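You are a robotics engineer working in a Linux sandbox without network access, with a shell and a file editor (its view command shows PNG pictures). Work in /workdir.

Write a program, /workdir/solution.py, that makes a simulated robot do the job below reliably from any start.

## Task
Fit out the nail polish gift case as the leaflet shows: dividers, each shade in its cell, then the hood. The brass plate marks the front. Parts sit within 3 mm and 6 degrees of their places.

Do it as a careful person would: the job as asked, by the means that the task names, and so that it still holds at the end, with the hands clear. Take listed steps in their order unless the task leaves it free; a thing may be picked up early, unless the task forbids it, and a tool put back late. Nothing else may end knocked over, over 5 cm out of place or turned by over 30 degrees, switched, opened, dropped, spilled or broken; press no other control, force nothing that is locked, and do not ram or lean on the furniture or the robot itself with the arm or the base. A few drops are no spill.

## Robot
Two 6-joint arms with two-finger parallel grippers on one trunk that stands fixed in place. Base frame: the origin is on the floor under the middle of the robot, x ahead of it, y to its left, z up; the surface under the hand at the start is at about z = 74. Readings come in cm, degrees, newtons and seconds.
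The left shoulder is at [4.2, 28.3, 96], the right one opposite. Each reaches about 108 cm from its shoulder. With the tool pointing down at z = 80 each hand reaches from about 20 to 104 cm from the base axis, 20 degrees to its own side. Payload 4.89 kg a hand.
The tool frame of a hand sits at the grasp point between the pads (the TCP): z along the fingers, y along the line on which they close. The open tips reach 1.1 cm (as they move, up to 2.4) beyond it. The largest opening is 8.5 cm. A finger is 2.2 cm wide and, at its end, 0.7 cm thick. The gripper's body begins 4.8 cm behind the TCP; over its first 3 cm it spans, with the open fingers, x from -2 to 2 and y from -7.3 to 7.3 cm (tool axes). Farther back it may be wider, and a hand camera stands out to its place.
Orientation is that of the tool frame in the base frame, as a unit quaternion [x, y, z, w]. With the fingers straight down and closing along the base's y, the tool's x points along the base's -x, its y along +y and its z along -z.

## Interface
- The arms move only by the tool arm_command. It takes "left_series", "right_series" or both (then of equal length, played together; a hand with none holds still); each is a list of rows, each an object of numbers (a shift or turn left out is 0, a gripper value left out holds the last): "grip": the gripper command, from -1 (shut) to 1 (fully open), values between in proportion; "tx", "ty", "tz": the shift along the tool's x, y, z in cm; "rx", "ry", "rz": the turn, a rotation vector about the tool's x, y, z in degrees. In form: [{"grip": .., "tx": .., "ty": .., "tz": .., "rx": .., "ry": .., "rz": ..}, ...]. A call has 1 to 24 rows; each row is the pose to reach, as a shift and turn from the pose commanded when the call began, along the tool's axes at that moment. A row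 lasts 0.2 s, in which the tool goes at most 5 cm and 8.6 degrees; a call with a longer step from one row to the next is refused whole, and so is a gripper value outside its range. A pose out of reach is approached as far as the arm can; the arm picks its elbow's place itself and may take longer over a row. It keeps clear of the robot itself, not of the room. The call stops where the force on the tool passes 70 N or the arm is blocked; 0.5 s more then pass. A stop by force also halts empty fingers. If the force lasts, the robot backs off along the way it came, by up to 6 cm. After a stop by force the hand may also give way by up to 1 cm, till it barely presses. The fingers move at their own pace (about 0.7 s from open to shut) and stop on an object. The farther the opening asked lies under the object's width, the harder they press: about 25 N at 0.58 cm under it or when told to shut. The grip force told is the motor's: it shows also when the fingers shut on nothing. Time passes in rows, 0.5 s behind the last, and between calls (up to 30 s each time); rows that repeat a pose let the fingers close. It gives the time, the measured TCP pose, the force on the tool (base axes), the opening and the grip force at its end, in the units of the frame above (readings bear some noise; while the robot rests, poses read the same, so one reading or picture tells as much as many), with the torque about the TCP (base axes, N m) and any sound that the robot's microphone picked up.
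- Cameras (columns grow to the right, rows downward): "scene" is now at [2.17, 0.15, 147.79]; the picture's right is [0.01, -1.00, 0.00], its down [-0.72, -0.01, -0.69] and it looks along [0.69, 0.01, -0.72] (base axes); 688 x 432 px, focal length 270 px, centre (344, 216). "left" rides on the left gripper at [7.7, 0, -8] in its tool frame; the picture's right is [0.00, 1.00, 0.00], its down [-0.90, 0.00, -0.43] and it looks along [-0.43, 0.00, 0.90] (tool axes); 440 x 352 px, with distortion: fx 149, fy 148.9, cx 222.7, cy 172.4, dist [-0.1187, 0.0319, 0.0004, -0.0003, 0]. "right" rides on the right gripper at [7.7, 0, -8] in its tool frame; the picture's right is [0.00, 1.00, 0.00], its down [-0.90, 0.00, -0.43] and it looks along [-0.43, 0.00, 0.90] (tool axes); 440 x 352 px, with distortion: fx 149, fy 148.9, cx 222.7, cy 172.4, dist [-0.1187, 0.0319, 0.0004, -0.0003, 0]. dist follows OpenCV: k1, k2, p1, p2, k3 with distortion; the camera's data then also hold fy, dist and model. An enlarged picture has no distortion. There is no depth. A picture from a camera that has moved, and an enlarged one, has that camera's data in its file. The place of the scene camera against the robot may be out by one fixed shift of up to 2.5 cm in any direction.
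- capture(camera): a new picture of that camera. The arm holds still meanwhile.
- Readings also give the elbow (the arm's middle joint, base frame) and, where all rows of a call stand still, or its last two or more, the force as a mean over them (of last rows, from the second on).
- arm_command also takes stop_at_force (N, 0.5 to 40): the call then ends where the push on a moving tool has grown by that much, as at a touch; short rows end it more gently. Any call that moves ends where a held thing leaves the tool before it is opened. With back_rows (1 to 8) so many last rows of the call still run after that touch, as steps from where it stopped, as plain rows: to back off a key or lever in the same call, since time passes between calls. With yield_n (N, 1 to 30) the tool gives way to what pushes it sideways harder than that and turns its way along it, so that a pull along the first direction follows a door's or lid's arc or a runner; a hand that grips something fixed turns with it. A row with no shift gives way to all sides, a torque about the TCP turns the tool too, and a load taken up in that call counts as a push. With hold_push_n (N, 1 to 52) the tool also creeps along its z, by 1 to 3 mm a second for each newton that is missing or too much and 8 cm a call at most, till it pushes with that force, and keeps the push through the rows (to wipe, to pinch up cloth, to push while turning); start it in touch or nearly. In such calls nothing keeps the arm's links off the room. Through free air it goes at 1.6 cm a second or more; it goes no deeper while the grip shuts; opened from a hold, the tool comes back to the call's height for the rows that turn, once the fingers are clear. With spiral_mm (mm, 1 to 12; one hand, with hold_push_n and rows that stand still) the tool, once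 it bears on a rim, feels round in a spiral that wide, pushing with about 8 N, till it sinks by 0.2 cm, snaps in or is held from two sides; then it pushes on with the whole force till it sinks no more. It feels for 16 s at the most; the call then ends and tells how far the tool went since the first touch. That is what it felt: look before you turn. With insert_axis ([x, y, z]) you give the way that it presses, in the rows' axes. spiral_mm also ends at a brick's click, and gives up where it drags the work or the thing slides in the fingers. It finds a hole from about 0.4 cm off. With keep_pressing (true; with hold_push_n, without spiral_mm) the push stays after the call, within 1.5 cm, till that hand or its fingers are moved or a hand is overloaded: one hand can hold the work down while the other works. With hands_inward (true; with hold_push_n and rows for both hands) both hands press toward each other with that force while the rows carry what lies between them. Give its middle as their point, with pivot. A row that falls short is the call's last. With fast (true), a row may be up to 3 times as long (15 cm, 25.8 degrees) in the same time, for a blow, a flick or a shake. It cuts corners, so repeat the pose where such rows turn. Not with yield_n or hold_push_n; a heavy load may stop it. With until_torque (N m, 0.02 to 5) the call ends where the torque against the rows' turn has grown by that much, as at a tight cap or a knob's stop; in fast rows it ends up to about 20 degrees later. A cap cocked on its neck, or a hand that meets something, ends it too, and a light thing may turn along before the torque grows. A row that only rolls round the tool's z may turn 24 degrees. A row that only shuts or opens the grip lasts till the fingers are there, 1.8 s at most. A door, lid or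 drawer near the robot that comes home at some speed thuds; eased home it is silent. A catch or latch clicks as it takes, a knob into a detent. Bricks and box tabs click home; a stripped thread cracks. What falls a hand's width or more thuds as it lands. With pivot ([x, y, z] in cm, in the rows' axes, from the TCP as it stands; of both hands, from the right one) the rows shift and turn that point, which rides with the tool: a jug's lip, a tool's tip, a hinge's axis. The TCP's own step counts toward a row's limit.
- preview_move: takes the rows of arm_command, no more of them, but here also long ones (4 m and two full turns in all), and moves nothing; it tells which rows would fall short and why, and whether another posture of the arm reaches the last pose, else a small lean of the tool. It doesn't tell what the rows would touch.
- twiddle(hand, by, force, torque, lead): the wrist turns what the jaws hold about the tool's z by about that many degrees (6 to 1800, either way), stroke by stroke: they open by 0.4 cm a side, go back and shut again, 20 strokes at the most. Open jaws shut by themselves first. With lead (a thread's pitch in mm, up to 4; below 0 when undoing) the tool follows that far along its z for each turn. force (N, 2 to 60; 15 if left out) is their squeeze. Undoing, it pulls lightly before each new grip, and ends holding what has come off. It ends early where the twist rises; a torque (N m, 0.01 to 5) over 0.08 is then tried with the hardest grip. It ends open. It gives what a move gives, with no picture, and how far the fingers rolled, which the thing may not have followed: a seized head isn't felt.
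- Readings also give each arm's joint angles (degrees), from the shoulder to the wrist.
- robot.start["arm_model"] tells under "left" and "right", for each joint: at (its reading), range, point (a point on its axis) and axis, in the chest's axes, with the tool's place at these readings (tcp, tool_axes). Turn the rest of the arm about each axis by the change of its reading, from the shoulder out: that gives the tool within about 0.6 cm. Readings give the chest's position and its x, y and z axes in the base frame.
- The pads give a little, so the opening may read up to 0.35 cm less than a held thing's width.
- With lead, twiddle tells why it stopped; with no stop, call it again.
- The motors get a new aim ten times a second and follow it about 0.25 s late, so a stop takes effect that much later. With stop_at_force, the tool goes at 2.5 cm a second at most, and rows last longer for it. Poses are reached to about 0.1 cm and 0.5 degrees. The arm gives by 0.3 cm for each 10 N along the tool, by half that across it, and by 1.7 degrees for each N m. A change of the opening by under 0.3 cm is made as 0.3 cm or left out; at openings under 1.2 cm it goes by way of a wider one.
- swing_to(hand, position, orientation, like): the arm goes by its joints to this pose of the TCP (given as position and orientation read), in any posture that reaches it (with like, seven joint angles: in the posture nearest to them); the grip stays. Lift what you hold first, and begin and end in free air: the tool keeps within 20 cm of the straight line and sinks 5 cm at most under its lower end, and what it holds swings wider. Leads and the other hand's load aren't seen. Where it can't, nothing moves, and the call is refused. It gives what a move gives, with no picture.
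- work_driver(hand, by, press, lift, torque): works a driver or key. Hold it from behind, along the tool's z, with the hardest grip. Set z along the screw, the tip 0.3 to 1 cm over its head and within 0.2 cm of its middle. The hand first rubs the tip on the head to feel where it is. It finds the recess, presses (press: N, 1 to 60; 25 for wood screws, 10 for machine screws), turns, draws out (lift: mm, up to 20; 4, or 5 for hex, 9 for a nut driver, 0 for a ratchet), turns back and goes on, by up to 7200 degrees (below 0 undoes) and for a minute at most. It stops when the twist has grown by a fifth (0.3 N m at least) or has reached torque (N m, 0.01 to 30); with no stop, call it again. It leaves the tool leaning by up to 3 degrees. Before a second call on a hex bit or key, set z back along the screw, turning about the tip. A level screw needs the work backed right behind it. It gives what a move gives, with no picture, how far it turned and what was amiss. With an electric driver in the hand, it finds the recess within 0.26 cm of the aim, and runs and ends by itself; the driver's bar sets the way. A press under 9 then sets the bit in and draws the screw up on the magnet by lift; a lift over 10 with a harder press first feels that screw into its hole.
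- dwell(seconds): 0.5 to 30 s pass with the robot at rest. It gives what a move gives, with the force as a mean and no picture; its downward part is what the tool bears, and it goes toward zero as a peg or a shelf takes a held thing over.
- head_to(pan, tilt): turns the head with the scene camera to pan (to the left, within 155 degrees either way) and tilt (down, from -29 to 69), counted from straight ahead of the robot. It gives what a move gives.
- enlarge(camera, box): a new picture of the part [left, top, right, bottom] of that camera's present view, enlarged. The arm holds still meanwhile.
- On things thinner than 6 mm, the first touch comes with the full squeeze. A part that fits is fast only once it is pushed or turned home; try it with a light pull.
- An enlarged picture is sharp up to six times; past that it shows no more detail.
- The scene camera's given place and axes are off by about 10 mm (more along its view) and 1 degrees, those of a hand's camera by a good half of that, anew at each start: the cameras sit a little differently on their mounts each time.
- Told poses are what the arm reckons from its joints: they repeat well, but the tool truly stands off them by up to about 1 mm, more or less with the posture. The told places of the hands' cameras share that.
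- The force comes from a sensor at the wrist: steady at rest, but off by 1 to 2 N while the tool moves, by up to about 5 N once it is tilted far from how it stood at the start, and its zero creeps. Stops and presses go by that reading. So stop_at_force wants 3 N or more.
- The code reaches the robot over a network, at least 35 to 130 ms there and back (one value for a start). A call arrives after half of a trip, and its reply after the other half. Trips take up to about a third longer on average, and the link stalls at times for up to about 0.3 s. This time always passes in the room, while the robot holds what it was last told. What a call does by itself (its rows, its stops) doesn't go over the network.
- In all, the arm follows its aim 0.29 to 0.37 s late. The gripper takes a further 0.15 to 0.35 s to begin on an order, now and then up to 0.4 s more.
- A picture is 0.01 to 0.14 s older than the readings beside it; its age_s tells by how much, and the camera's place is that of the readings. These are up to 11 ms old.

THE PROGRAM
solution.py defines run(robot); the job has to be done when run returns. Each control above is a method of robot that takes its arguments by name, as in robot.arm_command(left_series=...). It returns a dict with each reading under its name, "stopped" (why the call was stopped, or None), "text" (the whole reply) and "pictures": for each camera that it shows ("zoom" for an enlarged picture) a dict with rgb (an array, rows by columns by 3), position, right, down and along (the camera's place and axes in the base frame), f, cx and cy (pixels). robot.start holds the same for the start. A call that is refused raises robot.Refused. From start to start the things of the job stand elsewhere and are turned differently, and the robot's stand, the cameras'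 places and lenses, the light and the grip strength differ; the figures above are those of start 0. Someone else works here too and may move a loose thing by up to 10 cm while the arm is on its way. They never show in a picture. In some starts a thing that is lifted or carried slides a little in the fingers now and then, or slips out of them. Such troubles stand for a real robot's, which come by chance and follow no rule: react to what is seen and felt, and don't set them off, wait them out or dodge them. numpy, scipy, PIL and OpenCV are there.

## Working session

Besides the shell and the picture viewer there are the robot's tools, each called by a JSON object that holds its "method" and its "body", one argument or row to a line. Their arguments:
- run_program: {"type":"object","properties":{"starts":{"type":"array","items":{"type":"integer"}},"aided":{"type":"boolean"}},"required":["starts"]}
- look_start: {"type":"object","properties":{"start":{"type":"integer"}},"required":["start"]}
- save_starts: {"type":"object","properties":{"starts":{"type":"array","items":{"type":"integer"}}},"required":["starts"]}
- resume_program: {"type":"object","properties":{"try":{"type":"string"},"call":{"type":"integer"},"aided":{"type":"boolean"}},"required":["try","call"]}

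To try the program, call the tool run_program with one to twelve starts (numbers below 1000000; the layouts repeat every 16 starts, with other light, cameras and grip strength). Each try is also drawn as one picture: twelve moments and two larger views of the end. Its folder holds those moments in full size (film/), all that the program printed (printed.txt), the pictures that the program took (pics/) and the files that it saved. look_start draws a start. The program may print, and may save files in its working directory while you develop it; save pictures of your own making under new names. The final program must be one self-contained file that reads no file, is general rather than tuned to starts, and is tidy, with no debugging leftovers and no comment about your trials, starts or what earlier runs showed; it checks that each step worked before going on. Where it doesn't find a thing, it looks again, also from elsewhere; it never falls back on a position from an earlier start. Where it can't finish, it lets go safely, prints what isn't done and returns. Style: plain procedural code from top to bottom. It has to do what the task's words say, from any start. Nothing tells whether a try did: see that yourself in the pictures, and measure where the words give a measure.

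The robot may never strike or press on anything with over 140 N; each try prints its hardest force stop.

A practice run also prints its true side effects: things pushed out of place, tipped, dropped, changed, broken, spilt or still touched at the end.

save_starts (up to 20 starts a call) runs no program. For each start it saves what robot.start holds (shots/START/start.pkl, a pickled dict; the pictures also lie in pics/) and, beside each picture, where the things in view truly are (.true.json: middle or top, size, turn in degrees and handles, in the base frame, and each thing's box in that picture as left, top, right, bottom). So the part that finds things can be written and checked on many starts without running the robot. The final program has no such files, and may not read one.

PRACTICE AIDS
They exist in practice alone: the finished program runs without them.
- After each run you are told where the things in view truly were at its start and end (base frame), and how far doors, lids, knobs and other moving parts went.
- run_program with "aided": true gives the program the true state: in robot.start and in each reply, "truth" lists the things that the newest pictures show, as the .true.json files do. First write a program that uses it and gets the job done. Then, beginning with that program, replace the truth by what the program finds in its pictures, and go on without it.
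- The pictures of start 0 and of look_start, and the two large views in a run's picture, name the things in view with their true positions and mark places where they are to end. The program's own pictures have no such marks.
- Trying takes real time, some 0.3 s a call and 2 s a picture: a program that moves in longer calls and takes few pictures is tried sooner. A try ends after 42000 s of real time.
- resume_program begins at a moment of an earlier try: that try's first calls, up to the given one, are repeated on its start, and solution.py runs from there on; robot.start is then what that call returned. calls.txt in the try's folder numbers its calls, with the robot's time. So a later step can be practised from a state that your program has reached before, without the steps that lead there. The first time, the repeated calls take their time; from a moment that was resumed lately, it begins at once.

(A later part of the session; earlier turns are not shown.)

```bash
cd /workdir; cat dev/src/c_motion.py dev/src/d_survey.py
```

```text
# ------------------------------------------------------------------ moving

SAFE_HEIGHT, SLIDE = 9.8, 1.8


def command(hand, rows, **options):
    return call("arm_command", **{hand + "_series": rows}, **options)["stopped"]


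def follow(hand, poses, **options):
    """Send a hand through these poses; gives the reason if it was stopped."""
    origin = tool(hand)
    for first in range(0, len(poses), 21):
        rows = []
        for T in poses[first:first + 21]:
            step = inverse(origin) @ T
            rows.append(dict(zip(("tx", "ty", "tz", "rx", "ry", "rz"), map(float, np.r_[step[:3, 3], rotvec(step[:3, :3])]))))
        stopped = command(hand, rows, **options)
        if stopped:
            return stopped
        origin = T
    return None


def unwound_yaw(hand, T):
    """The tool's yaw, counted so that turning from one such yaw to another stays in the wrist's range."""
    _, heading, roll, _ = arm_shape(hand, T)
    return heading + roll + wrap(yaw_of(T) - heading - roll)


def between(hand, A, B, shares):
    yaw_a, yaw_b = unwound_yaw(hand, A), unwound_yaw(hand, B)
    lean = turn(-yaw_a * UP) @ A[:3, :3]
    change = rotvec(lean.T @ turn(-yaw_b * UP) @ B[:3, :3])
    return [pose(A[:3, 3] + s * (B[:3, 3] - A[:3, 3]), turn((yaw_a + s * (yaw_b - yaw_a)) * UP) @ lean @ turn(s * change))
            for s in shares]


def paced(hand, path, stride):
    """Rows along a path of poses that start and end gently and keep within a row's limits."""
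    effort = [max(distance_between(A, B) / stride,
                  (abs(unwound_yaw(hand, B) - unwound_yaw(hand, A)) if angle_between(A, B) > 90 else angle_between(A, B)) / 7.5,
                  1e-3) for A, B in zip(path, path[1:])]
    total = np.r_[0, np.cumsum(effort)]
    count = int(total[-1] + 2.5) if total[-1] > 0.5 else 1
    speed = np.minimum(np.minimum(np.arange(1, count + 1), np.arange(count, 0, -1)) / 2.5, 1)
    rows = []
    for mark in np.cumsum(speed) / speed.sum() * total[-1]:
        i = min(np.searchsorted(total, mark, side="right") - 1, len(effort) - 1)
        rows += between(hand, path[i], path[i + 1], [(mark - total[i]) / effort[i]])
    return rows


def move(hand, *path, stride=3.5):
    """Go straight through these poses, in free air."""
    stopped = follow(hand, paced(hand, [tool(hand), *path], stride))
    if stopped:
        raise Setback(f"the {hand} hand was stopped: {stopped}")


def feel(hand, T, force, stride):
    """Go slowly to T; tells whether a touch, or the loss of the load, stopped the hand on its way."""
    start = tool(hand)
    count = int(max(distance_between(start, T) / stride, angle_between(start, T) / 4)) + 1
    return bool(follow(hand, between(hand, start, T, np.arange(1, count + 1) / count) + [T], stop_at_force=force))


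def lower(hand, T, stride=0.5):
    """Go down to T where nothing should be in the way, and draw back if something is."""
    start = tool(hand)
    if feel(hand, T, 6, stride):
        move(hand, start, stride=1.5)
        raise Setback("the hand met something on its way down")


def settle(hand, T, foot, play):
    """Repeat small moves until the load's foot, given in the tool frame, lies as it would with the tool at T."""
    goal = T @ foot
    for _ in range(10):
        now = tool(hand)
        off = inverse(goal) @ now @ foot
        if angle_between(now, T) > 0.5 or abs(yaw_of(off)) > play[2]:
            follow(hand, [nudged(T, goal, [0, 0, 0, 0, 0, 2.0]), T, T])
        elif np.any(np.abs(off[:2, 3]) > play[:2]):
            there = pose(goal[:3, 3] - (now @ foot)[:3, 3]) @ now
            follow(hand, [nudged(there, goal, [0.25, 0.25, 0.1, 0, 0, 0]), there, there])
        else:
            return


def set_opening(hand, width):
    if abs(opening(hand) - width) > 0.25:
        command(hand, [{"grip": float(np.clip(2 * width / OPEN_WIDTH - 1, -1, 1))}])


def headroom(hand, T):
    """How far the hand at pose T, with its load, is above the height at which it clears all parts."""
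    lowest = apply(T, hand_skin(opening(hand))[0])[:, 2].min()
    load = held_by(hand)
    if load:
        lowest = min(lowest, corners(load, T @ inverse(load.grip))[:, 2].min() - SLIDE)
    top = job.table + SAFE_HEIGHT
    if pose_of(job.hood) is None:
        top += job.hood.astray * SAFE_HEIGHT
    elif not job.hood.hand:
        top = max(top, corners(job.hood)[:, 2].max() + 1.1)
    return lowest - top


def aloft(hand, T):
    """The nearest pose to T that is above all parts, within reach and clear of the leaflet."""
    T = raised(T, max(0.0, -headroom(hand, T)))
    leaflet = obstacles(skip=[thing for thing in job.things.values() if thing is not job.leaflet])
    for _ in range(40):
        span, heading, _, _ = arm_shape(hand, T)
        if span < LONGEST_SPAN + 0.1 and clearance(hand, T, opening(hand), leaflet) > 0:
            break
        T = pose(turn(heading * UP) @ [-0.7, 0, 0]) @ T
    return T


def travel(hand, T):
    """Carry the hand over everything to the pose above T; the other hand makes way first."""
    if not job.parked[other(hand)]:
        park(other(hand))
    job.parked[hand] = False
    cross(hand, T)


def cross(hand, T):
    here = tool(hand)
    clear = raised(here, np.clip(-headroom(hand, here), 0, 3))
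    start, end = aloft(hand, clear), aloft(hand, T)
    turning = abs(unwound_yaw(hand, end) - unwound_yaw(hand, start))
    count = int(max(distance_between(start, end) / 5, turning / 15, angle_between(start, end) / 15)) + 1
    move(hand, clear, start, *[aloft(hand, P) for P in between(hand, start, end, np.arange(1, count + 1) / count)])


def park(hand):
    """Take the hand out to its own side, clear of the work and of the head camera's view."""
    side = -1 if hand == "right" else 1
    cross(hand, pose((42, 54 * side, job.table + 26), pointing_down(40 * side)))
    job.parked[hand] = True


def viewpoints(hand, target, distances):
    """Reachable poses above the parts from which the hand's camera sees the target clear of the fingers."""
    leaflet = [(job.leaflet.T @ LEAFLET_LEAN, SOLIDS["leaflet"])]
    poses = []
    for yaw in range(-180, 180, 20):
        for tilt in (-25, 0, 20, 40):
            R = pointing_down(yaw, tilt)
            for along, aside in ((22, 0), (5, 0), (15, 22), (15, -22)):
                ray = R @ unit(np.array([-np.tan(np.radians(along)), np.tan(np.radians(aside)), 1]))
                for distance in distances:
                    T = pose(target - distance * ray - R @ CAMERA_PLACE[:3, 3], R)
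                    if (ray[2] < -0.55 and reachable(hand, T) and headroom(hand, T) > 0
                            and clearance(hand, T, opening(hand), leaflet) > 0.5):
                        poses.append(T)
    return poses


# ------------------------------------------------------------------ looking over the table

ANY_POSE = np.array([2, 2, 1, 1.5, 1.5, 20])

# The share of its outline that has to lie on edges in a picture for a thing to count as seen.
ENOUGH = {"case": 0.55, "divider": 0.5, "bottle": 0.44, "hood": 0.38}


def open_spots(thing, centre, reach, step):
    """The spots round a place on which a thing could rest: not taken by another, nor seen to be empty."""
    xs, ys = (np.arange(-r, r + step / 2, step) for r in np.broadcast_to(reach, 2))
    spots = grid(centre[0] + xs, centre[1] + ys, [job.table])
    if thing.kind == "divider":
        racked = True if job.rack.T is None else gap(spots + 0.3 * UP, job.rack.T, SOLIDS["rack"]) < 0
        spots[:, 2] += RACK_FLOOR * racked
    seated = [part for part in job.things.values() if part.seat is not None]
    for T, solids in obstacles(skip=[thing, *seated] + [job.rack] * (thing is not job.case)):
        spots = spots[gap(spots + 0.5 * UP, T, solids) > (1.5 if thing.kind == "divider" else 0.5)]
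    for T in thing.not_at:
        spots = spots[np.linalg.norm(spots[:, :2] - T[:2, 3], axis=1) > 2]
    return spots


def search(views, thing, centre=TABLE_MIDDLE, reach=TABLE_REACH, least=0.3):
    """Likely poses of a thing round a place, one for each way it may rest, the likeliest first."""
    if thing is job.hood and thing.astray:
        share, T = best_fit(fit_hood(view) for view in views)
        return [T] if share else []
    found = []
    for stance in [thing.kind] + ["fallen " + thing.kind] * thing.astray:
        if stance in STANCES:
            spots = open_spots(thing, centre, reach, STANCES[stance][0])
            found.append(best_fit(best_spot(view, thing, stance, spots) for view in views))
    return [T for score, T in sorted(found, key=lambda fit: -fit[0]) if score > least]


def head_views():
    for hand in HANDS:
        if not job.parked[hand]:
            park(hand)
    return [close_view("scene", grid([42, 114], [y - 30, y + 30], [job.table, job.table + 8]), 0) for y in (-40, -8, 24)]


def hover_over(hand, place):
    """Bring the hand high over a place, its camera on the robot's side."""
    R = pointing_down(bearing(place - job.shoulder[hand]))
    travel(hand, pose(place + R @ [6, 0, -24], R))


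def lookouts():
    """Sets of pictures of the table: first from the head, then from the hands, here and there over it."""
    yield head_views()
    for hand, side in (("right", -1), ("left", 1)):
        for x, y in ((62, 38), (84, 32), (86, 8), (62, 10)):
            hover_over(hand, np.array([x, side * y, job.table]))
            yield [wide_view(hand)]


def alike(thing, T):
    """Of the poses in which a thing looks as it does at T, the nearest to its last one."""
    same = [T @ upright(0, 0, 0, yaw) for yaw in range(0, 360, 180 if thing.kind == "divider" else 90)]
    return T if thing.T is None else min(same, key=lambda P: angle_between(P, thing.T))


def locate(thing):
    """Look for a thing all over the table."""
    for views in lookouts():
        for T in search(views, thing):
            thing.T = alike(thing, T)
            return
    thing.not_at = []
    raise Setback(f"the {thing.name} is not in sight")


def find_leaflet():
    view = close_view("scene", grid([96, 122], [-36, 32], [job.table, job.table + 28]), 0)
    score, T = best_spot(view, job.leaflet, "leaflet", grid(np.arange(85, 120), np.arange(-35, 25), [job.table]))
    if score < 0.3:
        raise Setback("the leaflet is not in sight")
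    job.leaflet.T = refine(view, job.leaflet, T, 1.5, [2, 2, 1.5, 1, 1, 10])[1]


def rack_under(divider):
    """The rack's poses with a standing divider in each of its slots."""
    return [divider.T @ upright(0, y, -RACK_FLOOR) for y in RACK_SLOTS]


def survey(views):
    """Find the parts in the head camera's pictures, and the rack that holds the dividers side by side."""
    racked = []
    for thing in job.parts:
        thing.T = None
    for thing in sorted(job.parts, key=lambda part: part.paint in ("white", "rose", "cream")):
        beside = (racked[0].T[:2, 3], 13) if racked and thing.kind == "divider" else ()
        thing.T = next(iter(search(views, thing, *beside)), None)
        racked += [thing] * (thing.kind == "divider" and thing.T is not None)
    racks = [T for divider in racked for T in rack_under(divider)]
    agreeing = max(([T for T in racks if distance_between(T, rack) < 1.5] for rack in racks), key=len, default=[])
    if len(agreeing) < 3:
        raise Setback("the dividers' rack is not in sight")
    job.rack.T = upright(*np.mean([T[:2, 3] for T in agreeing], axis=0), job.table, yaw_of(agreeing[0]))


def align_rack(divider):
    """Correct the rack's place by a divider that has been measured in one of its slots."""
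    T = min(rack_under(divider), key=lambda T: distance_between(T, job.rack.T))
    if distance_between(T, job.rack.T) < 1.2 and abs(wrap(yaw_of(T) - yaw_of(job.rack.T), 180)) < 7:
        job.rack.T = T


def look_round():
    """Note which of the standing loose parts have shifted."""
    views = head_views()
    for part in job.parts:
        if part.seat is None and part.T is not None and not part.astray:
            for T in search(views, part, part.T[:2, 3], 12, 0.5):
                if distance_between(T, part.T) > 0.8:
                    part.T = alike(part, T)


def rests_there(thing, T, flat):
    """Whether a fallen divider could lie at T: not sunk in the rack's board and, unless flat, borne by the rack."""
    if thing.kind != "divider":
        return True
    points = apply(T, grid(np.linspace(-5.5, 5.5, 9), [0], np.linspace(0, 3, 7)))
    return gap(points, job.rack.T, SOLIDS["rack"][:1]).min() > -0.15 - 0.1 * (not flat) and (
        flat or gap(points, job.rack.T, SOLIDS["rack"]).min() < 0.3)


def fit_fallen(view, thing, T):
    """Fit the outline of a thing that lies about at T, in each way that it may rest; flat is the likeliest."""
    rest, middle = STANCES["fallen " + thing.kind][2][:3, :3], middle_of(thing)
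    pixel = project(view, apply(T, middle))[0]
    # A divider's thin sides may lie in shadow, and then only its upper face shows.
    shapes = [thing] + [SimpleNamespace(name=thing.name, kind="face", paint=thing.paint)] * (thing.kind == "divider")
    fits = []
    for shape, (height, roll, pitch) in product(shapes, RESTS[thing.kind]):
        flat = height == RESTS[thing.kind][0][0]
        frame = upright(*on_plane(view, [pixel], job.table + height)[0], bearing(long_axis(thing, T)))
        start = frame @ pose(R=turn([0, -pitch, 0]) @ turn([roll, 0, 0]) @ rest) @ pose(-middle)
        share, seen = refine(view, shape, start, 1.0, STANDING if flat else LEANING, frame)
        fits.append((share - 0.06 * (not flat) - 0.35 * (not rests_there(thing, seen, flat)), seen))
    return best_fit(fits)


def fit_anew(view, thing, T, spread):
    """Fit a thing's outline where a search has shown it roughly."""
    if fallen(T):
        return fit_fallen(view, thing, T)
    if thing.kind in ("bottle", "hood"):
        return refine_any_yaw(view, thing, T, 0.7, spread)
    return refine(view, thing, T, 0.5 if thing.kind == "divider" else 1.0, spread)


def by_its_slots(view, thing, T):
    """A fallen divider's pose, turned so that its slots are at its top if it is pink, at its foot if cream."""
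    def colours(xs, zs):
        points = apply(T, grid(xs, [0.2 * np.sign(T[2, 1])], zs))
        return sample(view.rgb, project(view, points)[0]), ~hidden(view, points, thing)

    def contrast(zs):
        rgb, visible = colours(np.add.outer([-GROOVE, GROOVE], [-0.2, -0.1, 0, 0.1, 0.2]).ravel(), zs)
        plain = np.median(colours([-3, -1, 1, 3], zs)[0], axis=0)
        return np.sum(np.linalg.norm(rgb - plain, axis=1) * visible)

    slots_on_top = contrast([2, 2.3, 2.6]) > contrast([0.4, 0.7, 1])
    return T if slots_on_top == (thing.paint == "rose") else T @ pose((0, 0, 3), turn([0, 180, 0]))


def fit_near(view, thing, guess, spread):
    """The support and pose of a thing that the picture shows at or near a guess."""
    if thing is job.hood and thing.astray:
        return fit_hood(view, guess)
    share, T = fit_fallen(view, thing, guess) if fallen(guess) else refine(view, thing, guess, 0.5, spread)
    if share < ENOUGH[thing.kind] + 0.3 * thing.astray + 0.2:
        near = search([view], thing, corners(thing, guess).mean(0), 2.4 + 2.0 * thing.astray, 0.15) or [guess]
        share, T = best_fit([(share, T)] + [fit_anew(view, thing, rough, spread) for rough in near])
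    if thing.kind == "divider" and not fallen(T):
        # Its long edges fit anywhere along it, so its ends are sought from several places.
        return best_fit(refine(view, thing, T @ upright(x, 0, 0), 0.5, spread) for x in (0, -0.8, 0.8, -1.6, 1.6))
    return share, T


def sight(hand, thing, spread=STANDING):
    """Measure a loose thing with a hand's camera, looking round if it has moved; gives the picture or None."""
    guesses = [thing.T]
    for attempt in range(2):
        if attempt:
            thing.astray = True
            guesses = search([wide_view(hand)], thing, thing.T[:2, 3], 15, 0.2)
        for guess in guesses:
            view = close_view(hand, corners(thing, guess), 2.0 + 2.0 * thing.astray)
            share, T = fit_near(view, thing, guess, spread)
            if share > ENOUGH[thing.kind] - 0.12 * fallen(T):
                thing.T = by_its_slots(view, thing, T) if thing.kind == "divider" and fallen(T) else alike(thing, T)
                thing.astray = fallen(T) or (thing is job.hood and (T[2, 2] < 0.999 or T[2, 3] > job.table + 0.5))
                return view
    return None


# ------------------------------------------------------------------ the cameras and the case's front

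def facing(camera_place, wall):
    """The sine of the angle at which a camera sees a wall of the case."""
    return -unit(apply(inverse(wall), camera_place) - [0, -6.46, 1.1])[..., 1]


def walls():
    return [job.case.T @ upright(0, 0, 0, 90 * quarter) for quarter in range(4)]


def varied_viewpoints(hand):
    """Poses that show the case from each side that can be reached, and at several leans."""
    poses = viewpoints(hand, job.case.T[:3, 3] + 2 * UP, (22, 27))
    if not poses:
        raise Setback(f"the {hand} hand cannot get a view of the case")
    cameras = np.array([T @ CAMERA_PLACE for T in poses])
    chosen = {int(np.minimum(facing(cameras[:, :3, 3], wall), 0.62).argmax()) for wall in walls()}
    while len(chosen) < min(7, len(poses)):
        apart = [min(angle_between(camera, cameras[i]) + 2 * distance_between(camera, cameras[i]) for i in chosen)
                 for camera in cameras]
        chosen.add(int(np.argmax(apart)))
    return sorted((poses[i] for i in chosen), key=lambda T: unwound_yaw(hand, T))


def adjust_mount(camera, sightings, mount_spread, case_spread):
    """Correct a camera's place, and the case's, so that all sightings agree; gives the support of each."""
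    case, first = job.case, upright(*job.case.T[:2, 3], job.table, yaw_of(job.case.T))
    marks = [edge_marks(view, case, T, 0.1) for view, T in sightings]
    if not all(marks):
        raise Setback("the case's outline is too faint")
    x = np.zeros(12)
    for tolerance in (1.0, 0.3, 0.1, 0.03, 0.02):
        if tolerance == 0.02:
            marks = [edge_marks(view, case, case.T, 0.1) or old for (view, _), old in zip(sightings, marks)]

        def errors(x):
            T, mount = first @ pose(x[:3], turn(x[3:6])), pose(x[6:9], turn(x[9:]))
            return np.concatenate([misfit(m, T, mount) for m in marks])

        x = solve(errors, x, np.r_[case_spread, mount_spread], tolerance, 6e4 * len(marks))
        case.T, job.mount[camera] = first @ pose(x[:3], turn(x[3:6])), pose(x[6:9], turn(x[9:]))
    return [support(m, case.T) for m in marks]


def study_case(hand):
    """Look at the case from all round to learn how the hand's camera sits; gives the pictures."""
    hover_over(hand, job.case.T[:3, 3])
    if not sight(hand, job.case, ANY_POSE):
        job.case.not_at.append(job.case.T)
        raise Setback("the case is not where it seemed to be")
    sightings = []
    for T in varied_viewpoints(hand):
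        travel(hand, T)
        view = sight(hand, job.case, ANY_POSE)
        if view:
            sightings.append((view, job.case.T))
            job.case.T = upright(*job.case.T[:2, 3], job.table, yaw_of(job.case.T))
    if len(sightings) < 3:
        raise Setback("the case was seen from too few sides")
    shares = adjust_mount(hand, sightings, [0.6] * 6, [3, 3, 0.3, 0.1, 0.1, 10])
    if np.sort(shares)[1] < 0.45 or min(shares) < 0.1:
        job.mount[hand] = np.eye(4)
        raise Setback("the views of the case do not agree")
    job.heights[hand] = job.case.T[2, 3]
    job.table = np.mean(list(job.heights.values()))
    return [view for view, _ in sightings]


def align_head_camera(views):
    """Correct the head camera's place so that it shows the case where the hands saw it."""
    share, T, view = best_fit([(0.0, None, None)] + [
        (*refine(view, job.case, alike(job.case, T), 1.0, ANY_POSE), view)
        for view in views for T in search([view], job.case, job.case.T[:2, 3], 6)])
    if share < ENOUGH["case"] - 0.2:
        raise Setback("the head camera does not show the case where the hands saw it")
    adjust_mount("scene", [(view, T)], [1.3, 1.3, 1.8, 1, 1, 1], [1e-3] * 6)


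def turn_to_front(views):
    """Turn the case's frame so that its front is the wall with the brass plate."""
    def yellowness(view, wall, xs):
        points = apply(wall, grid(xs, [-6.5], [0.85, 1.1, 1.35]))
        pixels = project(view, points)[0]
        red, green, blue = sample(view.rgb, pixels)[in_picture(view, pixels) & ~hidden(view, points, job.case)].T
        return np.median((green - blue) / np.maximum(red - blue, 0.03)) if len(red) > 11 else np.nan

    evidence = []
    for wall in walls():
        seen = [yellowness(view, wall, np.linspace(-1.9, 1.9, 10)) - yellowness(view, wall, [-5, -4.4, -3.8, -3.2, 3.2, 3.8, 4.4, 5])
                for view in views if facing(eye(view)[:3, 3], wall) > 0.3]
        evidence.append(np.nanmedian(seen) if np.isfinite(seen).any() else 0.15)
    second, best = np.sort(evidence)[-2:]
    if best < 0.15 or best - second < 0.06:
        raise Setback("the brass plate is not in sight")
    job.case.T = walls()[int(np.argmax(evidence))]


def get_bearings():
    """Find the case and its front, learn how the cameras sit, and find the parts."""
    for thing in job.parts + [job.rack]:
        thing.T = None
    for hand in HANDS:
        park(hand)
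    find_leaflet()
    locate(job.case)
    close_ups = study_case("right") + study_case("left")
    views = head_views()
    align_head_camera(views)
    find_leaflet()
    survey(views)
    turn_to_front(close_ups + views)
```

```bash
cd /workdir; cat dev/src/e_plan.py
```

```text
# ------------------------------------------------------------------ choosing a grip

# For each kind of part:
#   width, wide, ajar: the opening when it is held, before it is taken, and to let it go
#   xs, z, yaws, tilt: where the pads may sit on it, how the tool may be turned, and its best lean
#   turns: the turns that leave it the same
#   lift, hover, rim: heights above its seat: clear of its neighbours, for lining up, and where it enters
#   play: how far it may be off when it enters (x, y, yaw); slack: how far it may have slid in the fingers
HOLDS = {
    "divider": SimpleNamespace(width=0.4, wide=2.0, ajar=1.3, xs=(0, -0.3, 0.3, -3.7, 3.7), z=2.3, yaws=(0, 180), tilt=10,
                               turns=(0, 180), lift=4.4, hover=4.4, rim=2.6, play=np.array([0.08, 0.04, 0.35]), slack=1.0),
    "bottle": SimpleNamespace(width=1.5, wide=3.2, ajar=2.3, xs=(0,), z=6.0, yaws=range(0, 360, 15), tilt=0,
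                              turns=(0, 90, 180, 270), lift=7.0, hover=5.3, rim=2.6, play=np.array([0.11, 0.11, 1.2]), slack=2.25),
    "hood": SimpleNamespace(width=2.2, wide=3.9, ajar=3.2, xs=(0,), z=8.25, yaws=range(0, 360, 15), tilt=0,
                            turns=(0, 90, 180, 270), lift=7.0, hover=2.6, rim=1.0, play=np.array([0.08, 0.08, 0.4]), slack=0.3),
}
PAD, PASSING_WIDTH, RUN_UP = 1.1, 3.6, 0.7


def grips(thing):
    """Ways to hold a standing thing: the tool's pose in its frame, and how awkward each is."""
    hold = HOLDS[thing.kind]
    for tilt in (0, 10, -12, 22, -24, 34, 45):
        z = hold.z + PAD * (np.cos(np.radians(tilt)) + abs(np.sin(np.radians(tilt))) - 1)
        for yaw in hold.yaws:
            for x in hold.xs:
                yield (backed(pose((x, 0, z), pointing_down(yaw, tilt)), fingertip(hold.width) - PAD),
                       abs(tilt - hold.tilt) / (12 if tilt > hold.tilt else 6) + abs(x))


def side_grips(thing, source):
    """Ways to take a fallen thing from above: the tool's pose, how awkward it is, and the width between the pads."""
    along = long_axis(thing, source)
    across = unit(np.cross(along, UP))
    body = apply(source, PIECES[thing.kind][0][0])
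    width, length = np.ptp(body @ across), np.ptp(corners(thing, source) @ along)
    if thing.kind == "divider":
        # The camera is on the side of its longer part, where the fingers do not hide it.
        ways = [(side * shift, side * along, 0, width, (4.3 - shift) / 3) for side in (1, -1) for shift in (4.3, 2.7, 0)]
    else:
        # A bottle is taken across its body, or else by its two ends.
        ways = [(shift, side * heading, tilt, span, abs(tilt) / 15 + span - width)
                for shift, heading, span in ((-1.9, along, width), (0, across, length))
                for side in (1, -1) for tilt in (0, 20, -20, 35, -35, 50, -50)]
    for shift, heading, tilt, span, awkward in ways:
        pads = apply(source, middle_of(thing)) + shift * along
        floor = max(job.table, pads[2] - np.ptp(body[:, 2]) / 2)
        reach = (pads[2] - floor - 0.2 - PAD * abs(np.sin(np.radians(tilt)))) / np.cos(np.radians(tilt))
        yield backed(pose(pads, pointing_down(bearing(heading), tilt)), fingertip(span) - reach), awkward, span


def wall_grips(thing, source):
    """As side_grips, for an overturned hood: astride the height of a wall, or by a wall's rim."""
    places = [(pose((6.44, 0, 3.4), turn([0, 90, 0]) @ turn([0, 0, 90])), 6.8), (pose((0, 6.3, 0), turn([180, 0, 0])), 0.28)]
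    for quarter, (place, span), yaw, tilt in product(HOLDS[thing.kind].turns, places, (0, 180), range(-45, 46, 15)):
        take = source @ upright(0, 0, 0, quarter) @ place @ pose(R=pointing_down(yaw, tilt))
        if take[2, 2] < -0.6:
            yield backed(take, fingertip(span) - 1.9), 8 * (1 + take[2, 2]), span


def strain(hand, thing, T):
    """How near its limits the arm is when it lifts or lowers a thing at tool pose T; None beyond them."""
    poses = T, raised(T, HOLDS[thing.kind].lift)
    if not all(reachable(hand, P) for P in poses):
        return None
    return max(0.0, arm_shape(hand, poses[1])[0] - 77.5) / 3


def roomy(hand, T, widths, others):
    """Whether the hand has room at this pose, and just above it, with these openings."""
    return all(clearance(hand, P, width, others) > 0 for P in (T, raised(T, 1.5)) for width in widths)


def handiness(hand, thing, take):
    """The cost of taking a thing with this hand at this pose; None if it is out of reach."""
    effort = strain(hand, thing, take)
    if effort is None:
        return None
    failures = sum(plan.hand == hand and angle_between(plan.take, take) < 25 for plan in thing.failed)
    return effort + angle_between(tool(hand), take) / 120 + 0.6 * job.parked[hand] + failures


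def takeable(thing, options):
    """Those of the plans that leave the hand room to take the thing, the best first."""
    others = obstacles(skip=[thing])
    for plan in sorted(options, key=lambda option: option.cost):
        if (roomy(plan.hand, plan.take, (plan.wide, plan.width), others)
                and clearance(plan.hand, backed(plan.take, 3), plan.wide, others) > 0):
            yield plan


def choose_grip(thing, source, goal):
    """The best hand and grip for taking a standing thing from one pose to another; None if there is none."""
    hold = HOLDS[thing.kind]
    options = []
    for hand in HANDS:
        for grip, awkward in grips(thing):
            take = source @ grip
            start = handiness(hand, thing, take)
            for quarter in () if start is None else hold.turns:
                put = goal @ upright(0, 0, 0, quarter) @ grip
                end = strain(hand, thing, put)
                if end is not None:
                    cost = awkward + start + end + abs(unwound_yaw(hand, put) - unwound_yaw(hand, take)) / 200
                    options.append(SimpleNamespace(cost=cost, hand=hand, grip=grip, take=take, put=put,
                                                   width=hold.width, wide=hold.wide, stroke=None))
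    others = obstacles(skip=[thing])
    return next((plan for plan in takeable(thing, options) if roomy(plan.hand, plan.put, (hold.ajar, hold.width), others)), None)


def meeting(giver, thing, grip, wide):
    """Where a thing that is held from the side can pass to the other hand: its pose there and the new grip."""
    taker = other(giver)
    for new, _ in sorted(grips(thing), key=lambda option: option[1]):
        if (new[:3, 2] @ grip[:3, 2] < -0.8 or (thing is not job.hood and new[2, 2] > -0.999)
                or (thing.kind == "bottle" and abs(new[:3, 1] @ grip[:3, 1]) < 0.99)):
            continue
        # Both hands point down and toward each other, each from its own side.
        down, ahead = unit(grip[:3, 2] + new[:3, 2]), unit(grip[:3, 2] - new[:3, 2])
        for yaw in (0, 25, -25, 50, -50):
            R = turn((yaw + (90 if giver == "right" else -90)) * UP) @ np.array([ahead, np.cross(ahead, down), -down])
            T = pose(np.array([58, 0, job.table + 22]) - R @ middle_of(thing), R)
            giving = [(T @ grip, hand_solids(wide))]
            if (all(reachable(hand, backed(T @ g, back)) for hand, g in ((giver, grip), (taker, new)) for back in (0, 8))
                    and all(clearance(taker, backed(T @ new, back), PASSING_WIDTH, giving) > 0.1 for back in (0, 2, 4))):
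                return T, new
    return None


def choose_side_grip(thing, source):
    """The best hand and grip for lifting a fallen thing, if possible so that it can be passed on; or None."""
    options = []
    for hand in HANDS:
        for take, awkward, width in (wall_grips if thing is job.hood else side_grips)(thing, source):
            start = handiness(hand, thing, take)
            if start is not None:
                options.append(SimpleNamespace(cost=awkward + start, hand=hand, grip=inverse(source) @ take, take=take,
                                               width=width, wide=min(width + 1.4, OPEN_WIDTH), stroke=None))
    plans = list(takeable(thing, options))
    passable = (plan for plan in plans if meeting(plan.hand, thing, plan.grip, plan.wide))
    return next(passable, plans[0] if plans else None)


def on_rack(thing):
    return thing.kind == "divider" and apply(thing.T, middle_of(thing))[2] > job.table + 0.8


def slides(thing):
    """Shifts after which a fallen thing can be gripped, and the cost of each; on the rack it keeps to its length."""
    spacing, longest = (180, 4) if on_rack(thing) else (45, 12)
    others = obstacles(skip=[thing])
    cloud = apply(thing.T, np.vstack([box[:3] + box[3:6] * grid(*[np.linspace(-1, 1, int(2 * half) + 2) for half in box[3:6]])
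                                      for box in SOLIDS[thing.kind]]))
    for way in range(0, 360, spacing):
        fits = False
        for length in range(1, longest + 1):
            shift = turn((bearing(long_axis(thing, thing.T)) + way) * UP) @ [length, 0, 0]
            if any(gap(cloud + shift, T, solids).min() < min(0.5, gap(cloud, T, solids).min() - 0.25) for T, solids in others):
                break
            # A place is safe if the one before it on the way would have done, too.
            safe, fits = fits, choose_side_grip(thing, pose(shift) @ thing.T)
            if fits:
                yield shift, length / 2 + 3 * (not safe)
            if fits and safe:
                break


def touches(thing, ahead):
    """Poses of shut fingertips that can move a fallen thing this way, their costs, and whether they press on its top."""
    body = apply(thing.T, PIECES[thing.kind][0][0])
    centre, yaws = body.mean(0), bearing(ahead) + np.arange(0, 360, 45)
    top = (*centre[:2], body[:, 2].max() + 0.1)
    behind = centre + (((corners(thing) - centre) @ ahead).min() - PAD - RUN_UP) * ahead
    if thing.kind == "bottle":
        for yaw, tilt in product(yaws, (0, 20, 35)):
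            yield pose((*behind[:2], job.table + 1), pointing_down(yaw, tilt)), tilt / 10, False
            yield pose(top, pointing_down(yaw, tilt)) @ pose((PAD * (tilt > 0), 0, 0)), 3 + tilt / 5, True
    elif not on_rack(thing):
        for yaw in yaws:
            yield pose(top, pointing_down(yaw)), 0, True
    else:
        for z, height in product(np.linspace(-1.2, 1.2, 13), (0.2, 0.8, 1.5)):
            end = behind + z * thing.T[:3, 2]
            if end[2] + 0.1 > job.table + height:
                yield pose((*end[:2], job.table + height), pointing_down(bearing(-ahead))), 2 * height + abs(z), False


def choose_slide(thing):
    """How shut fingers can slide a fallen thing till it can be gripped; None if they cannot."""
    others, loose, options = obstacles(skip=[thing]), obstacles(skip=[thing, job.rack]), []
    for shift, effort in slides(thing):
        for (tip, awkward, press), hand in product(touches(thing, unit(shift)), HANDS):
            take, stroke = backed(tip, fingertip(0)), shift + (not press) * RUN_UP * unit(shift)
            start = handiness(hand, thing, take)
            if start is not None and reachable(hand, pose(stroke) @ take):
                room = min(clearance(hand, pose(stroke + 0.3 * UP) @ take, 0, others), 0.3)
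                options.append(SimpleNamespace(cost=effort + awkward + start - 10 * room, hand=hand, take=take,
                                               width=0, wide=0, shift=shift, stroke=stroke, press=press))
    for plan in takeable(thing, options):
        way_in = [backed(plan.take, back) for back in (0.2, 1.5, 3)]
        path = [pose(share * plan.stroke) @ plan.take for share in np.linspace(0, 1, 15)]
        if (all(clearance(plan.hand, T, 0, [(thing.T, SOLIDS[thing.kind])]) > 0 for T in way_in)
                and all(clearance(plan.hand, T, 0, others) > 0 for T in path)
                and all(clearance(plan.hand, raised(T, 0.3), 0, loose) > 0.25 for T in path)):
            return plan
    return None


def choose_turn(thing, goal, stance=np.eye(4)):
    """The goal, turned in the way that suits the hand which holds the thing; None if it cannot get there."""
    hand, hold, others = thing.hand, HOLDS[thing.kind], obstacles()
    widths = np.array([hold.ajar, hold.width]) + thing.lying * (opening(hand) - hold.width)
    options = []
    for quarter in hold.turns:
        turned = goal @ upright(0, 0, 0, quarter) @ stance
        put = turned @ thing.grip
        end = strain(hand, thing, put)
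        if end is not None and roomy(hand, raised(put, thing.lying), widths, others):
            options.append((end + abs(unwound_yaw(hand, put) - unwound_yaw(hand, tool(hand))) / 200, turned))
    return min(options, key=lambda option: option[0])[1] if options else None


def free_spots(thing):
    """Bare places on the table where a thing could be put, the handiest first."""
    spots = grid(np.arange(50, 90, 3), np.arange(-56, 42, 3), [job.table])
    room = np.min([gap(spots + UP, T, solids) for T, solids in obstacles(skip=[thing])], axis=0)
    size = max(np.linalg.norm(SOLIDS[thing.kind][0, 3:5]), 5.0 * thing.lying)
    spots = spots[(room > size + 3.5) & (gap(spots + UP, job.case.T, SOLIDS["case"]) > size + 6)]
    for T in job.blocked:
        spots = spots[np.linalg.norm(spots - T[:3, 3], axis=1) > 6]
    return [upright(*spot) for spot in spots[np.argsort(np.linalg.norm(spots[:, :2] - [64, -4], axis=1))]]


def plan_pick(thing):
    """A hand and grip that take the thing to its seat, or else to a place from which the next grip can; or None."""
    goal = job.case.T @ thing.home
    if fallen(thing.T):
        plan = choose_side_grip(thing, thing.T) or thing is not job.hood and choose_slide(thing)
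    else:
        plan = choose_grip(thing, thing.T, goal)
        for spot in [] if plan else free_spots(thing)[:8]:
            plan = plan or choose_grip(thing, spot, goal) and choose_grip(thing, thing.T, spot)
    return plan or None
```

```bash
cd /workdir; cat dev/src/f_job.py
```

```text
# ------------------------------------------------------------------ taking a part

LOOK_BACK, LAST_LOOK = 6.0, 3.2
CASE_ON_TABLE = np.array([2, 2, 0.06, 0.1, 0.1, 20])


def holding(thing):
    return opening(thing.hand) > 0.12


def approach(thing):
    """Bring a hand over the thing and measure it from there; gives the plan for taking it."""
    plan = thing.plan = plan_pick(thing)
    for _ in range(4):
        if plan:
            hand = plan.hand
            set_opening(hand, plan.wide)
            travel(hand, backed(plan.take, LOOK_BACK))
        else:
            hand = "left" if thing.T[1, 3] > 0 else "right"
            hover_over(hand, thing.T[:3, 3])
        if not sight(hand, thing):
            thing.not_at.append(thing.T)
            thing.T = None
            raise Setback("it is not where it was")
        plan = thing.plan = plan_pick(thing)
        if not plan:
            raise Setback("no hand can take it from where it is")
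        look = aloft(hand, backed(plan.take, LOOK_BACK))
        if plan.hand == hand and distance_between(tool(hand), look) < 2.5 and angle_between(tool(hand), look) < 20:
            set_opening(hand, plan.wide)
            return plan
    raise Setback("no grip suits it")


def case_in_place(hand):
    """Measure the case from where the hand is; gives the picture, or None if the case has moved."""
    before = job.case.T
    view = sight(hand, job.case, CASE_ON_TABLE)
    if not view:
        locate(job.case)
    return view if distance_between(job.case.T, before) < 1 and angle_between(job.case.T, before) < 5 else None


def close_on(hand, thing, width, wide, leeway=0.3):
    """Shut the fingers on the thing that stands between them, which centres it; gives the grip."""
    grip = inverse(pose_of(thing)) @ tool(hand)
    command(hand, [{"grip": -1.0}])
    if not -0.2 - 0.06 * width < opening(hand) - width < leeway:
        set_opening(hand, wide)
        raise Setback("the fingers did not shut on it")
    pads = apply(grip, [0, 0, fingertip(opening(hand)) - PAD])
    if thing.kind == "divider" and width < 1:
        return upright(0, -pads[1], 0) @ nudged(grip, pose(pads), [0, 0, 0, 0, 0, -wrap(yaw_of(grip), 180)])
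    shift = (middle_of(thing) - pads) @ grip[:3, 1]
    return pose(shift * grip[:3, 1]) @ grip if abs(shift) < (wide - width) / 2 else grip


def slide_clear(thing, plan):
    hand = plan.hand
    if plan.press:
        failed = not feel(hand, raised(plan.take, -1.0), 3, 0.2)
        shares = np.clip(np.arange(-0.3, np.linalg.norm(plan.stroke) + 0.9, 0.3) / np.linalg.norm(plan.stroke), 0, 1)
        failed = failed or follow(hand, between(hand, tool(hand), pose(plan.stroke) @ tool(hand), shares), hold_push_n=4)
    else:
        lower(hand, plan.take, 0.3)
        failed = feel(hand, pose(plan.stroke) @ plan.take, 4, 0.3)
    move(hand, pose(0.6 * UP - 0.4 * unit(plan.stroke)) @ tool(hand))
    if failed:
        raise Setback("it cannot be slid clear")
    thing.T = pose(plan.shift) @ thing.T


def pick(thing):
    """Lift a part; one that has fallen where the fingers have no room is only slid clear."""
    plan = approach(thing)
    hand = plan.hand
    if thing is job.hood and not thing.astray and distance_between(plan.put @ inverse(plan.grip), job.case.T @ thing.home) < 1:
        # The hood's glass will veil the case, so the case is measured now, from where the hand will be.
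        travel(hand, raised(plan.put, HOLDS["hood"].hover))
        if not case_in_place(hand):
            raise Setback("the case has moved")
        travel(hand, backed(plan.take, LOOK_BACK))
    lower(hand, backed(plan.take, LAST_LOOK))
    before = thing.T
    if not sight(hand, thing) or distance_between(thing.T, before) > 0.6 or angle_between(thing.T, before) > 25:
        raise Setback("it has moved")
    if thing.kind == "divider" and not thing.failed:
        align_rack(thing)
    if plan.stroke is not None:
        slide_clear(thing, plan)
        return
    take = plan.take if fallen(before) else thing.T @ plan.grip
    move(hand, backed(take, LAST_LOOK - 0.3))
    if fallen(before):
        # The tips feel for the table, then leave room for how much further they reach when shut.
        further = fingertip(plan.width) - fingertip(plan.wide)
        feel(hand, backed(take, -0.55 - further), 4, 0.2)
        move(hand, backed(tool(hand), further + 0.05))
    else:
        lower(hand, take, 0.4)
    thing.hand, thing.grip, thing.lying = hand, close_on(hand, thing, plan.width, plan.wide), fallen(before)
    move(hand, raised(tool(hand), 1.0), raised(tool(hand), HOLDS[thing.kind].lift), stride=1.5)


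def hand_over(thing):
    """Pass a thing that is held as it lay to the other hand, which takes it by its top, if the hands can meet."""
    giver, taker, hold = thing.hand, other(thing.hand), HOLDS[thing.kind]
    wide = opening(giver) + 1.4
    place = meeting(giver, thing, thing.grip, wide)
    if not place:
        return
    T, grip = place
    travel(giver, T @ thing.grip)
    set_opening(taker, PASSING_WIDTH)
    job.parked[taker] = False
    cross(taker, backed(T @ grip, 8))
    if not holding(thing):
        raise Setback("it has slipped out of the fingers")
    lower(taker, pose_of(thing) @ grip, 0.4)
    try:
        thing.hand, thing.grip, thing.lying = taker, close_on(taker, thing, hold.width, PASSING_WIDTH, 1.0), False
        set_opening(giver, wide)
    finally:
        move(other(thing.hand), backed(tool(other(thing.hand)), 8), stride=1.5)


# ------------------------------------------------------------------ placing a part

# Shifts, in units of the play, with which a part that meets the rim of its seat is tried again.
PECKS = ((0, 0), (0, 1), (0, -1), (1, 0), (-1, 0), (0, 0), (1, 1), (-1, -1), (1, -1), (-1, 1))


def let_go(thing):
    hand, hold, thing.T = thing.hand, HOLDS[thing.kind], pose_of(thing)
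    set_opening(hand, opening(hand) + hold.ajar - hold.width)
    thing.hand, thing.lying = None, False
    cross(hand, tool(hand))


def set_down(thing):
    """Put the held thing on a bare place of the table, or else back where it was taken."""
    hand, stance = thing.hand, np.eye(4)
    if thing.lying:
        stance = pose(-np.r_[apply(thing.T, middle_of(thing))[:2], corners(thing, thing.T)[:, 2].min()]) @ thing.T
    goals = (choose_turn(thing, spot, stance) for spot in free_spots(thing))
    goal = next((goal for goal in goals if goal is not None), thing.T)
    job.blocked.append(goal)
    travel(hand, goal @ thing.grip)
    lower(hand, raised(goal @ thing.grip, HOLDS[thing.kind].lift))
    if not feel(hand, raised(goal @ thing.grip, -1.5), 5, 0.25) or not holding(thing):
        raise Setback("it did not come down on the table")
    if (pose_of(thing) - goal)[2, 3] > HOLDS[thing.kind].slack + 0.8:
        raise Setback("something is in the way where it was to stand")
    job.blocked.pop()
    let_go(thing)
    thing.T = goal


def shades_show(view):
    """Whether the bottles' caps show their shades where they should; this works through the hood."""
    bottles = [part for part in job.parts if part.kind == "bottle" and part.paint != "white"]
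    colours = sample(view.rgb, project(view, np.array([apply(pose_of(part), 7.46 * UP) for part in bottles]))[0])
    hues = cv2.cvtColor(colours[None], cv2.COLOR_RGB2HSV)[0, :, 0]
    return np.sum(np.abs(wrap(hues - [PAINTS[part.paint][0] for part in bottles])) < 22) >= 5


def measure_divider(thing, view):
    """Learn how a held divider lies across the fingers; how far it reaches out is known from taking it."""
    T = view.tool @ inverse(thing.grip)
    share, seen = refine(view, thing, T, 0.25, [0.1, 0.03, 1e-3, 1e-3, 1e-3, 0.15], T)
    off = inverse(T) @ seen
    if share > ENOUGH["divider"] and abs(off[1, 3]) < 0.12:
        thing.grip = inverse(upright(0, off[1, 3], 0, yaw_of(off))) @ thing.grip


def measure_hood(view):
    """Learn how far the hood has turned about its round knob in the fingers."""
    T = view.tool @ inverse(job.hood.grip)
    share, seen = best_fit(refine(view, job.hood, T @ upright(0, 0, 0, yaw), 0.4, [0.04, 0.04, 0.1, 0.2, 0.2, 4], T)
                           for yaw in (0, -5, 5))
    if share > 0.45:
        job.hood.grip = upright(0, 0, 0, -yaw_of(inverse(T) @ seen)) @ job.hood.grip


def check_below(thing):
    """Make sure that the thing is still in the fingers, and the case still under it."""
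    if not holding(thing):
        raise Setback("it has slipped out of the fingers")
    if thing is job.hood:
        view = close_view(thing.hand, corners(job.case), 4.0)
        if not shades_show(view):
            set_down(thing)
            raise Setback("the case has moved")
        measure_hood(view)
        return
    view = case_in_place(thing.hand)
    if not view:
        raise Setback("the case has moved")
    if thing.kind == "divider":
        measure_divider(thing, view)


def press_home(thing, seat):
    """Line the thing up over its seat and lower it by touch; tells whether it has come to rest in it."""
    hand, hold = thing.hand, HOLDS[thing.kind]
    aim = job.case.T @ seat @ upright(*(hold.play[:2] * PECKS[thing.misses % len(PECKS)]), hold.hover)
    settle(hand, aim @ thing.grip, inverse(thing.grip), 0.45 * hold.play)
    touched = (feel(hand, raised(tool(hand), hold.rim - 0.4 - hold.hover), 5, 0.1)
               or feel(hand, raised(tool(hand), -hold.rim - 0.4), 6, 0.2))
    short = (inverse(job.case.T @ seat) @ pose_of(thing))[2, 3]
    if touched and holding(thing) and -0.4 < short < hold.slack:
        return True
    move(hand, raised(tool(hand), hold.hover - short), stride=1.0)
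    return False


def seen_in_seat(hand, thing):
    """Look whether the thing has stayed in its seat now that the fingers are off it; gives how far it is turned."""
    T = pose_of(thing)
    if thing.kind == "bottle":
        # Only from straight above are all its sides equally sharp.
        camera = tool(hand) @ CAMERA_PLACE @ job.mount[hand]
        cross(hand, pose((T - camera)[:3, 3] * (1 - UP)) @ tool(hand))
    view = close_view(hand, corners(thing), 2.0)
    share, seen = refine(view, KNOB if thing is job.hood else thing, T, 0.5)
    if share < 0.2 or distance_between(seen, T) > 0.45:
        thing.seat = None
        raise Setback("it does not show in its seat")
    plumb = np.linalg.norm((eye(view) - T)[:2, 3]) < 2
    return yaw_of(inverse(T) @ seen) if plumb and share > ENOUGH[thing.kind] else 0.0


def straighten(hand, bottle, twist):
    """Take a seated bottle by its cap again and undo the twist that it got in the fingers."""
    twisted = pose_of(bottle) @ upright(0, 0, 0, twist) @ bottle.grip
    travel(hand, twisted)
    lower(hand, twisted, 0.4)
    command(hand, [{"grip": -1.0}])
    feel(hand, pose_of(bottle) @ bottle.grip, 6, 0.2)
    set_opening(hand, HOLDS["bottle"].ajar)
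    cross(hand, tool(hand))


def insert(thing):
    """Put the held part into its seat; if this grip cannot bring it there, set it down to be taken anew."""
    hand, hold = thing.hand, HOLDS[thing.kind]
    goal = choose_turn(thing, job.case.T @ thing.home)
    if goal is None:
        set_down(thing)
        return
    seat = inverse(job.case.T) @ goal
    travel(hand, goal @ thing.grip)
    check_below(thing)
    for height in sorted({hold.lift, hold.hover}, reverse=True):
        lower(hand, raised(job.case.T @ seat @ thing.grip, height))
    for _ in range(5):
        check_below(thing)
        if press_home(thing, seat):
            let_go(thing)
            thing.seat = seat
            for _ in range(2):
                twist = seen_in_seat(hand, thing)
                if thing.kind != "bottle" or abs(twist) < 3:
                    break
                straighten(hand, thing, twist)
            return
        thing.misses += 1
    set_down(thing)
    raise Setback("it does not go into its seat")


# ------------------------------------------------------------------ the job

def leaflet_steps():
    """The leaflet's steps, each with the parts that go in during it."""
    return [
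        [add_thing(side + " pink divider", "divider", "rose", upright(0, y, CASE_FLOOR))
         for side, y in (("back", GROOVE), ("front", -GROOVE))],
        [add_thing(side + " cream divider", "divider", "cream", upright(x, 0, CASE_FLOOR, 90))
         for side, x in (("left", -GROOVE), ("right", GROOVE))],
        [add_thing(SHADES[row][column] + " polish", "bottle", SHADES[row][column], upright(CELL * (column - 1), CELL * (1 - row), CASE_FLOOR))
         for row in range(3) for column in (2, 1, 0)],
        [add_thing("hood", "hood", "brass", upright(0, 0, CASE_LEDGE))],
    ]


def prepare(robot):
    start = robot.start
    job.robot, job.reading, job.things, job.skins = robot, dict(start), {}, {}
    job.table, job.heights, job.blocked = 74.0, {}, []
    job.shoulder = {hand: np.add(start["chest position"], start["arm_model"][hand]["point"][0]) for hand in HANDS}
    job.parked = dict.fromkeys(HANDS, False)
    job.mount = {camera: np.eye(4) for camera in (*HANDS, "scene")}
    job.lens = {hand: lens(start["pictures"][hand], hand) for hand in HANDS}
    job.case = add_thing("case", "case", "wood")
    job.leaflet = add_thing("leaflet", "leaflet", "paper")
    job.rack = add_thing("rack", "rack", None)
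    job.steps = leaflet_steps()
    job.parts = [part for step in job.steps for part in step]
    job.hood = job.things["hood"]
    call("head_to", pan=-4, tilt=44)
    job.lens["scene"] = lens(call("capture", camera="scene")["pictures"]["scene"], "scene")


def attempt(what, step, *arguments):
    """Try a step once; tells whether it worked, and notes a part that has left the fingers."""
    try:
        step(*arguments)
        return True
    except Setback as setback:
        print(f"{what}: {setback}")
    for part in job.parts:
        if part.hand and not holding(part):
            part.hand, part.lying, part.astray = None, False, True
            part.T = None if part is job.hood else part.T
    return False


def persist(what, tries, step, *arguments):
    return any(attempt(what, step, *arguments) for _ in range(tries))


def advance(thing):
    """Take a part one stage nearer to its seat."""
    if thing.hand and thing.astray:
        if thing.lying:
            hand_over(thing)
        set_down(thing)
    elif thing.hand:
        insert(thing)
    elif thing.T is None:
        locate(thing)
    else:
        pick(thing)


def fit_part(thing):
    """Work on a part until it is in its seat or has given trouble several times, and leave the hands free."""
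    setbacks = 0
    for _ in range(16):
        if thing.seat is not None or setbacks == 4:
            break
        if not attempt(thing.name, advance, thing):
            setbacks += 1
            thing.failed += [thing.plan] if thing.plan else []
            thing.plan = None
            if setbacks == 2 and not thing.hand:
                attempt("looking round", look_round)
    for _ in range(4):
        if thing.hand:
            attempt(thing.name, set_down, thing)


def do_step(parts):
    """Fit the parts of one step; one that gives trouble is tried again after the others. Tells whether all are in."""
    for part in parts * 3:
        fit_part(part)
        if part.hand:
            return False
    return all(part.seat is not None for part in parts)


def run(robot):
    prepare(robot)
    if persist("looking over the table", 4, get_bearings):
        for parts in job.steps:
            if not do_step(parts):
                break
    for hand in HANDS:
        if not job.parked[hand]:
            persist("drawing back", 3, park, hand)
    left = [part.name for part in job.parts if part.seat is None]
    print("Not done: " + ", ".join(left) if left else "The gift case is fitted out.")
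```

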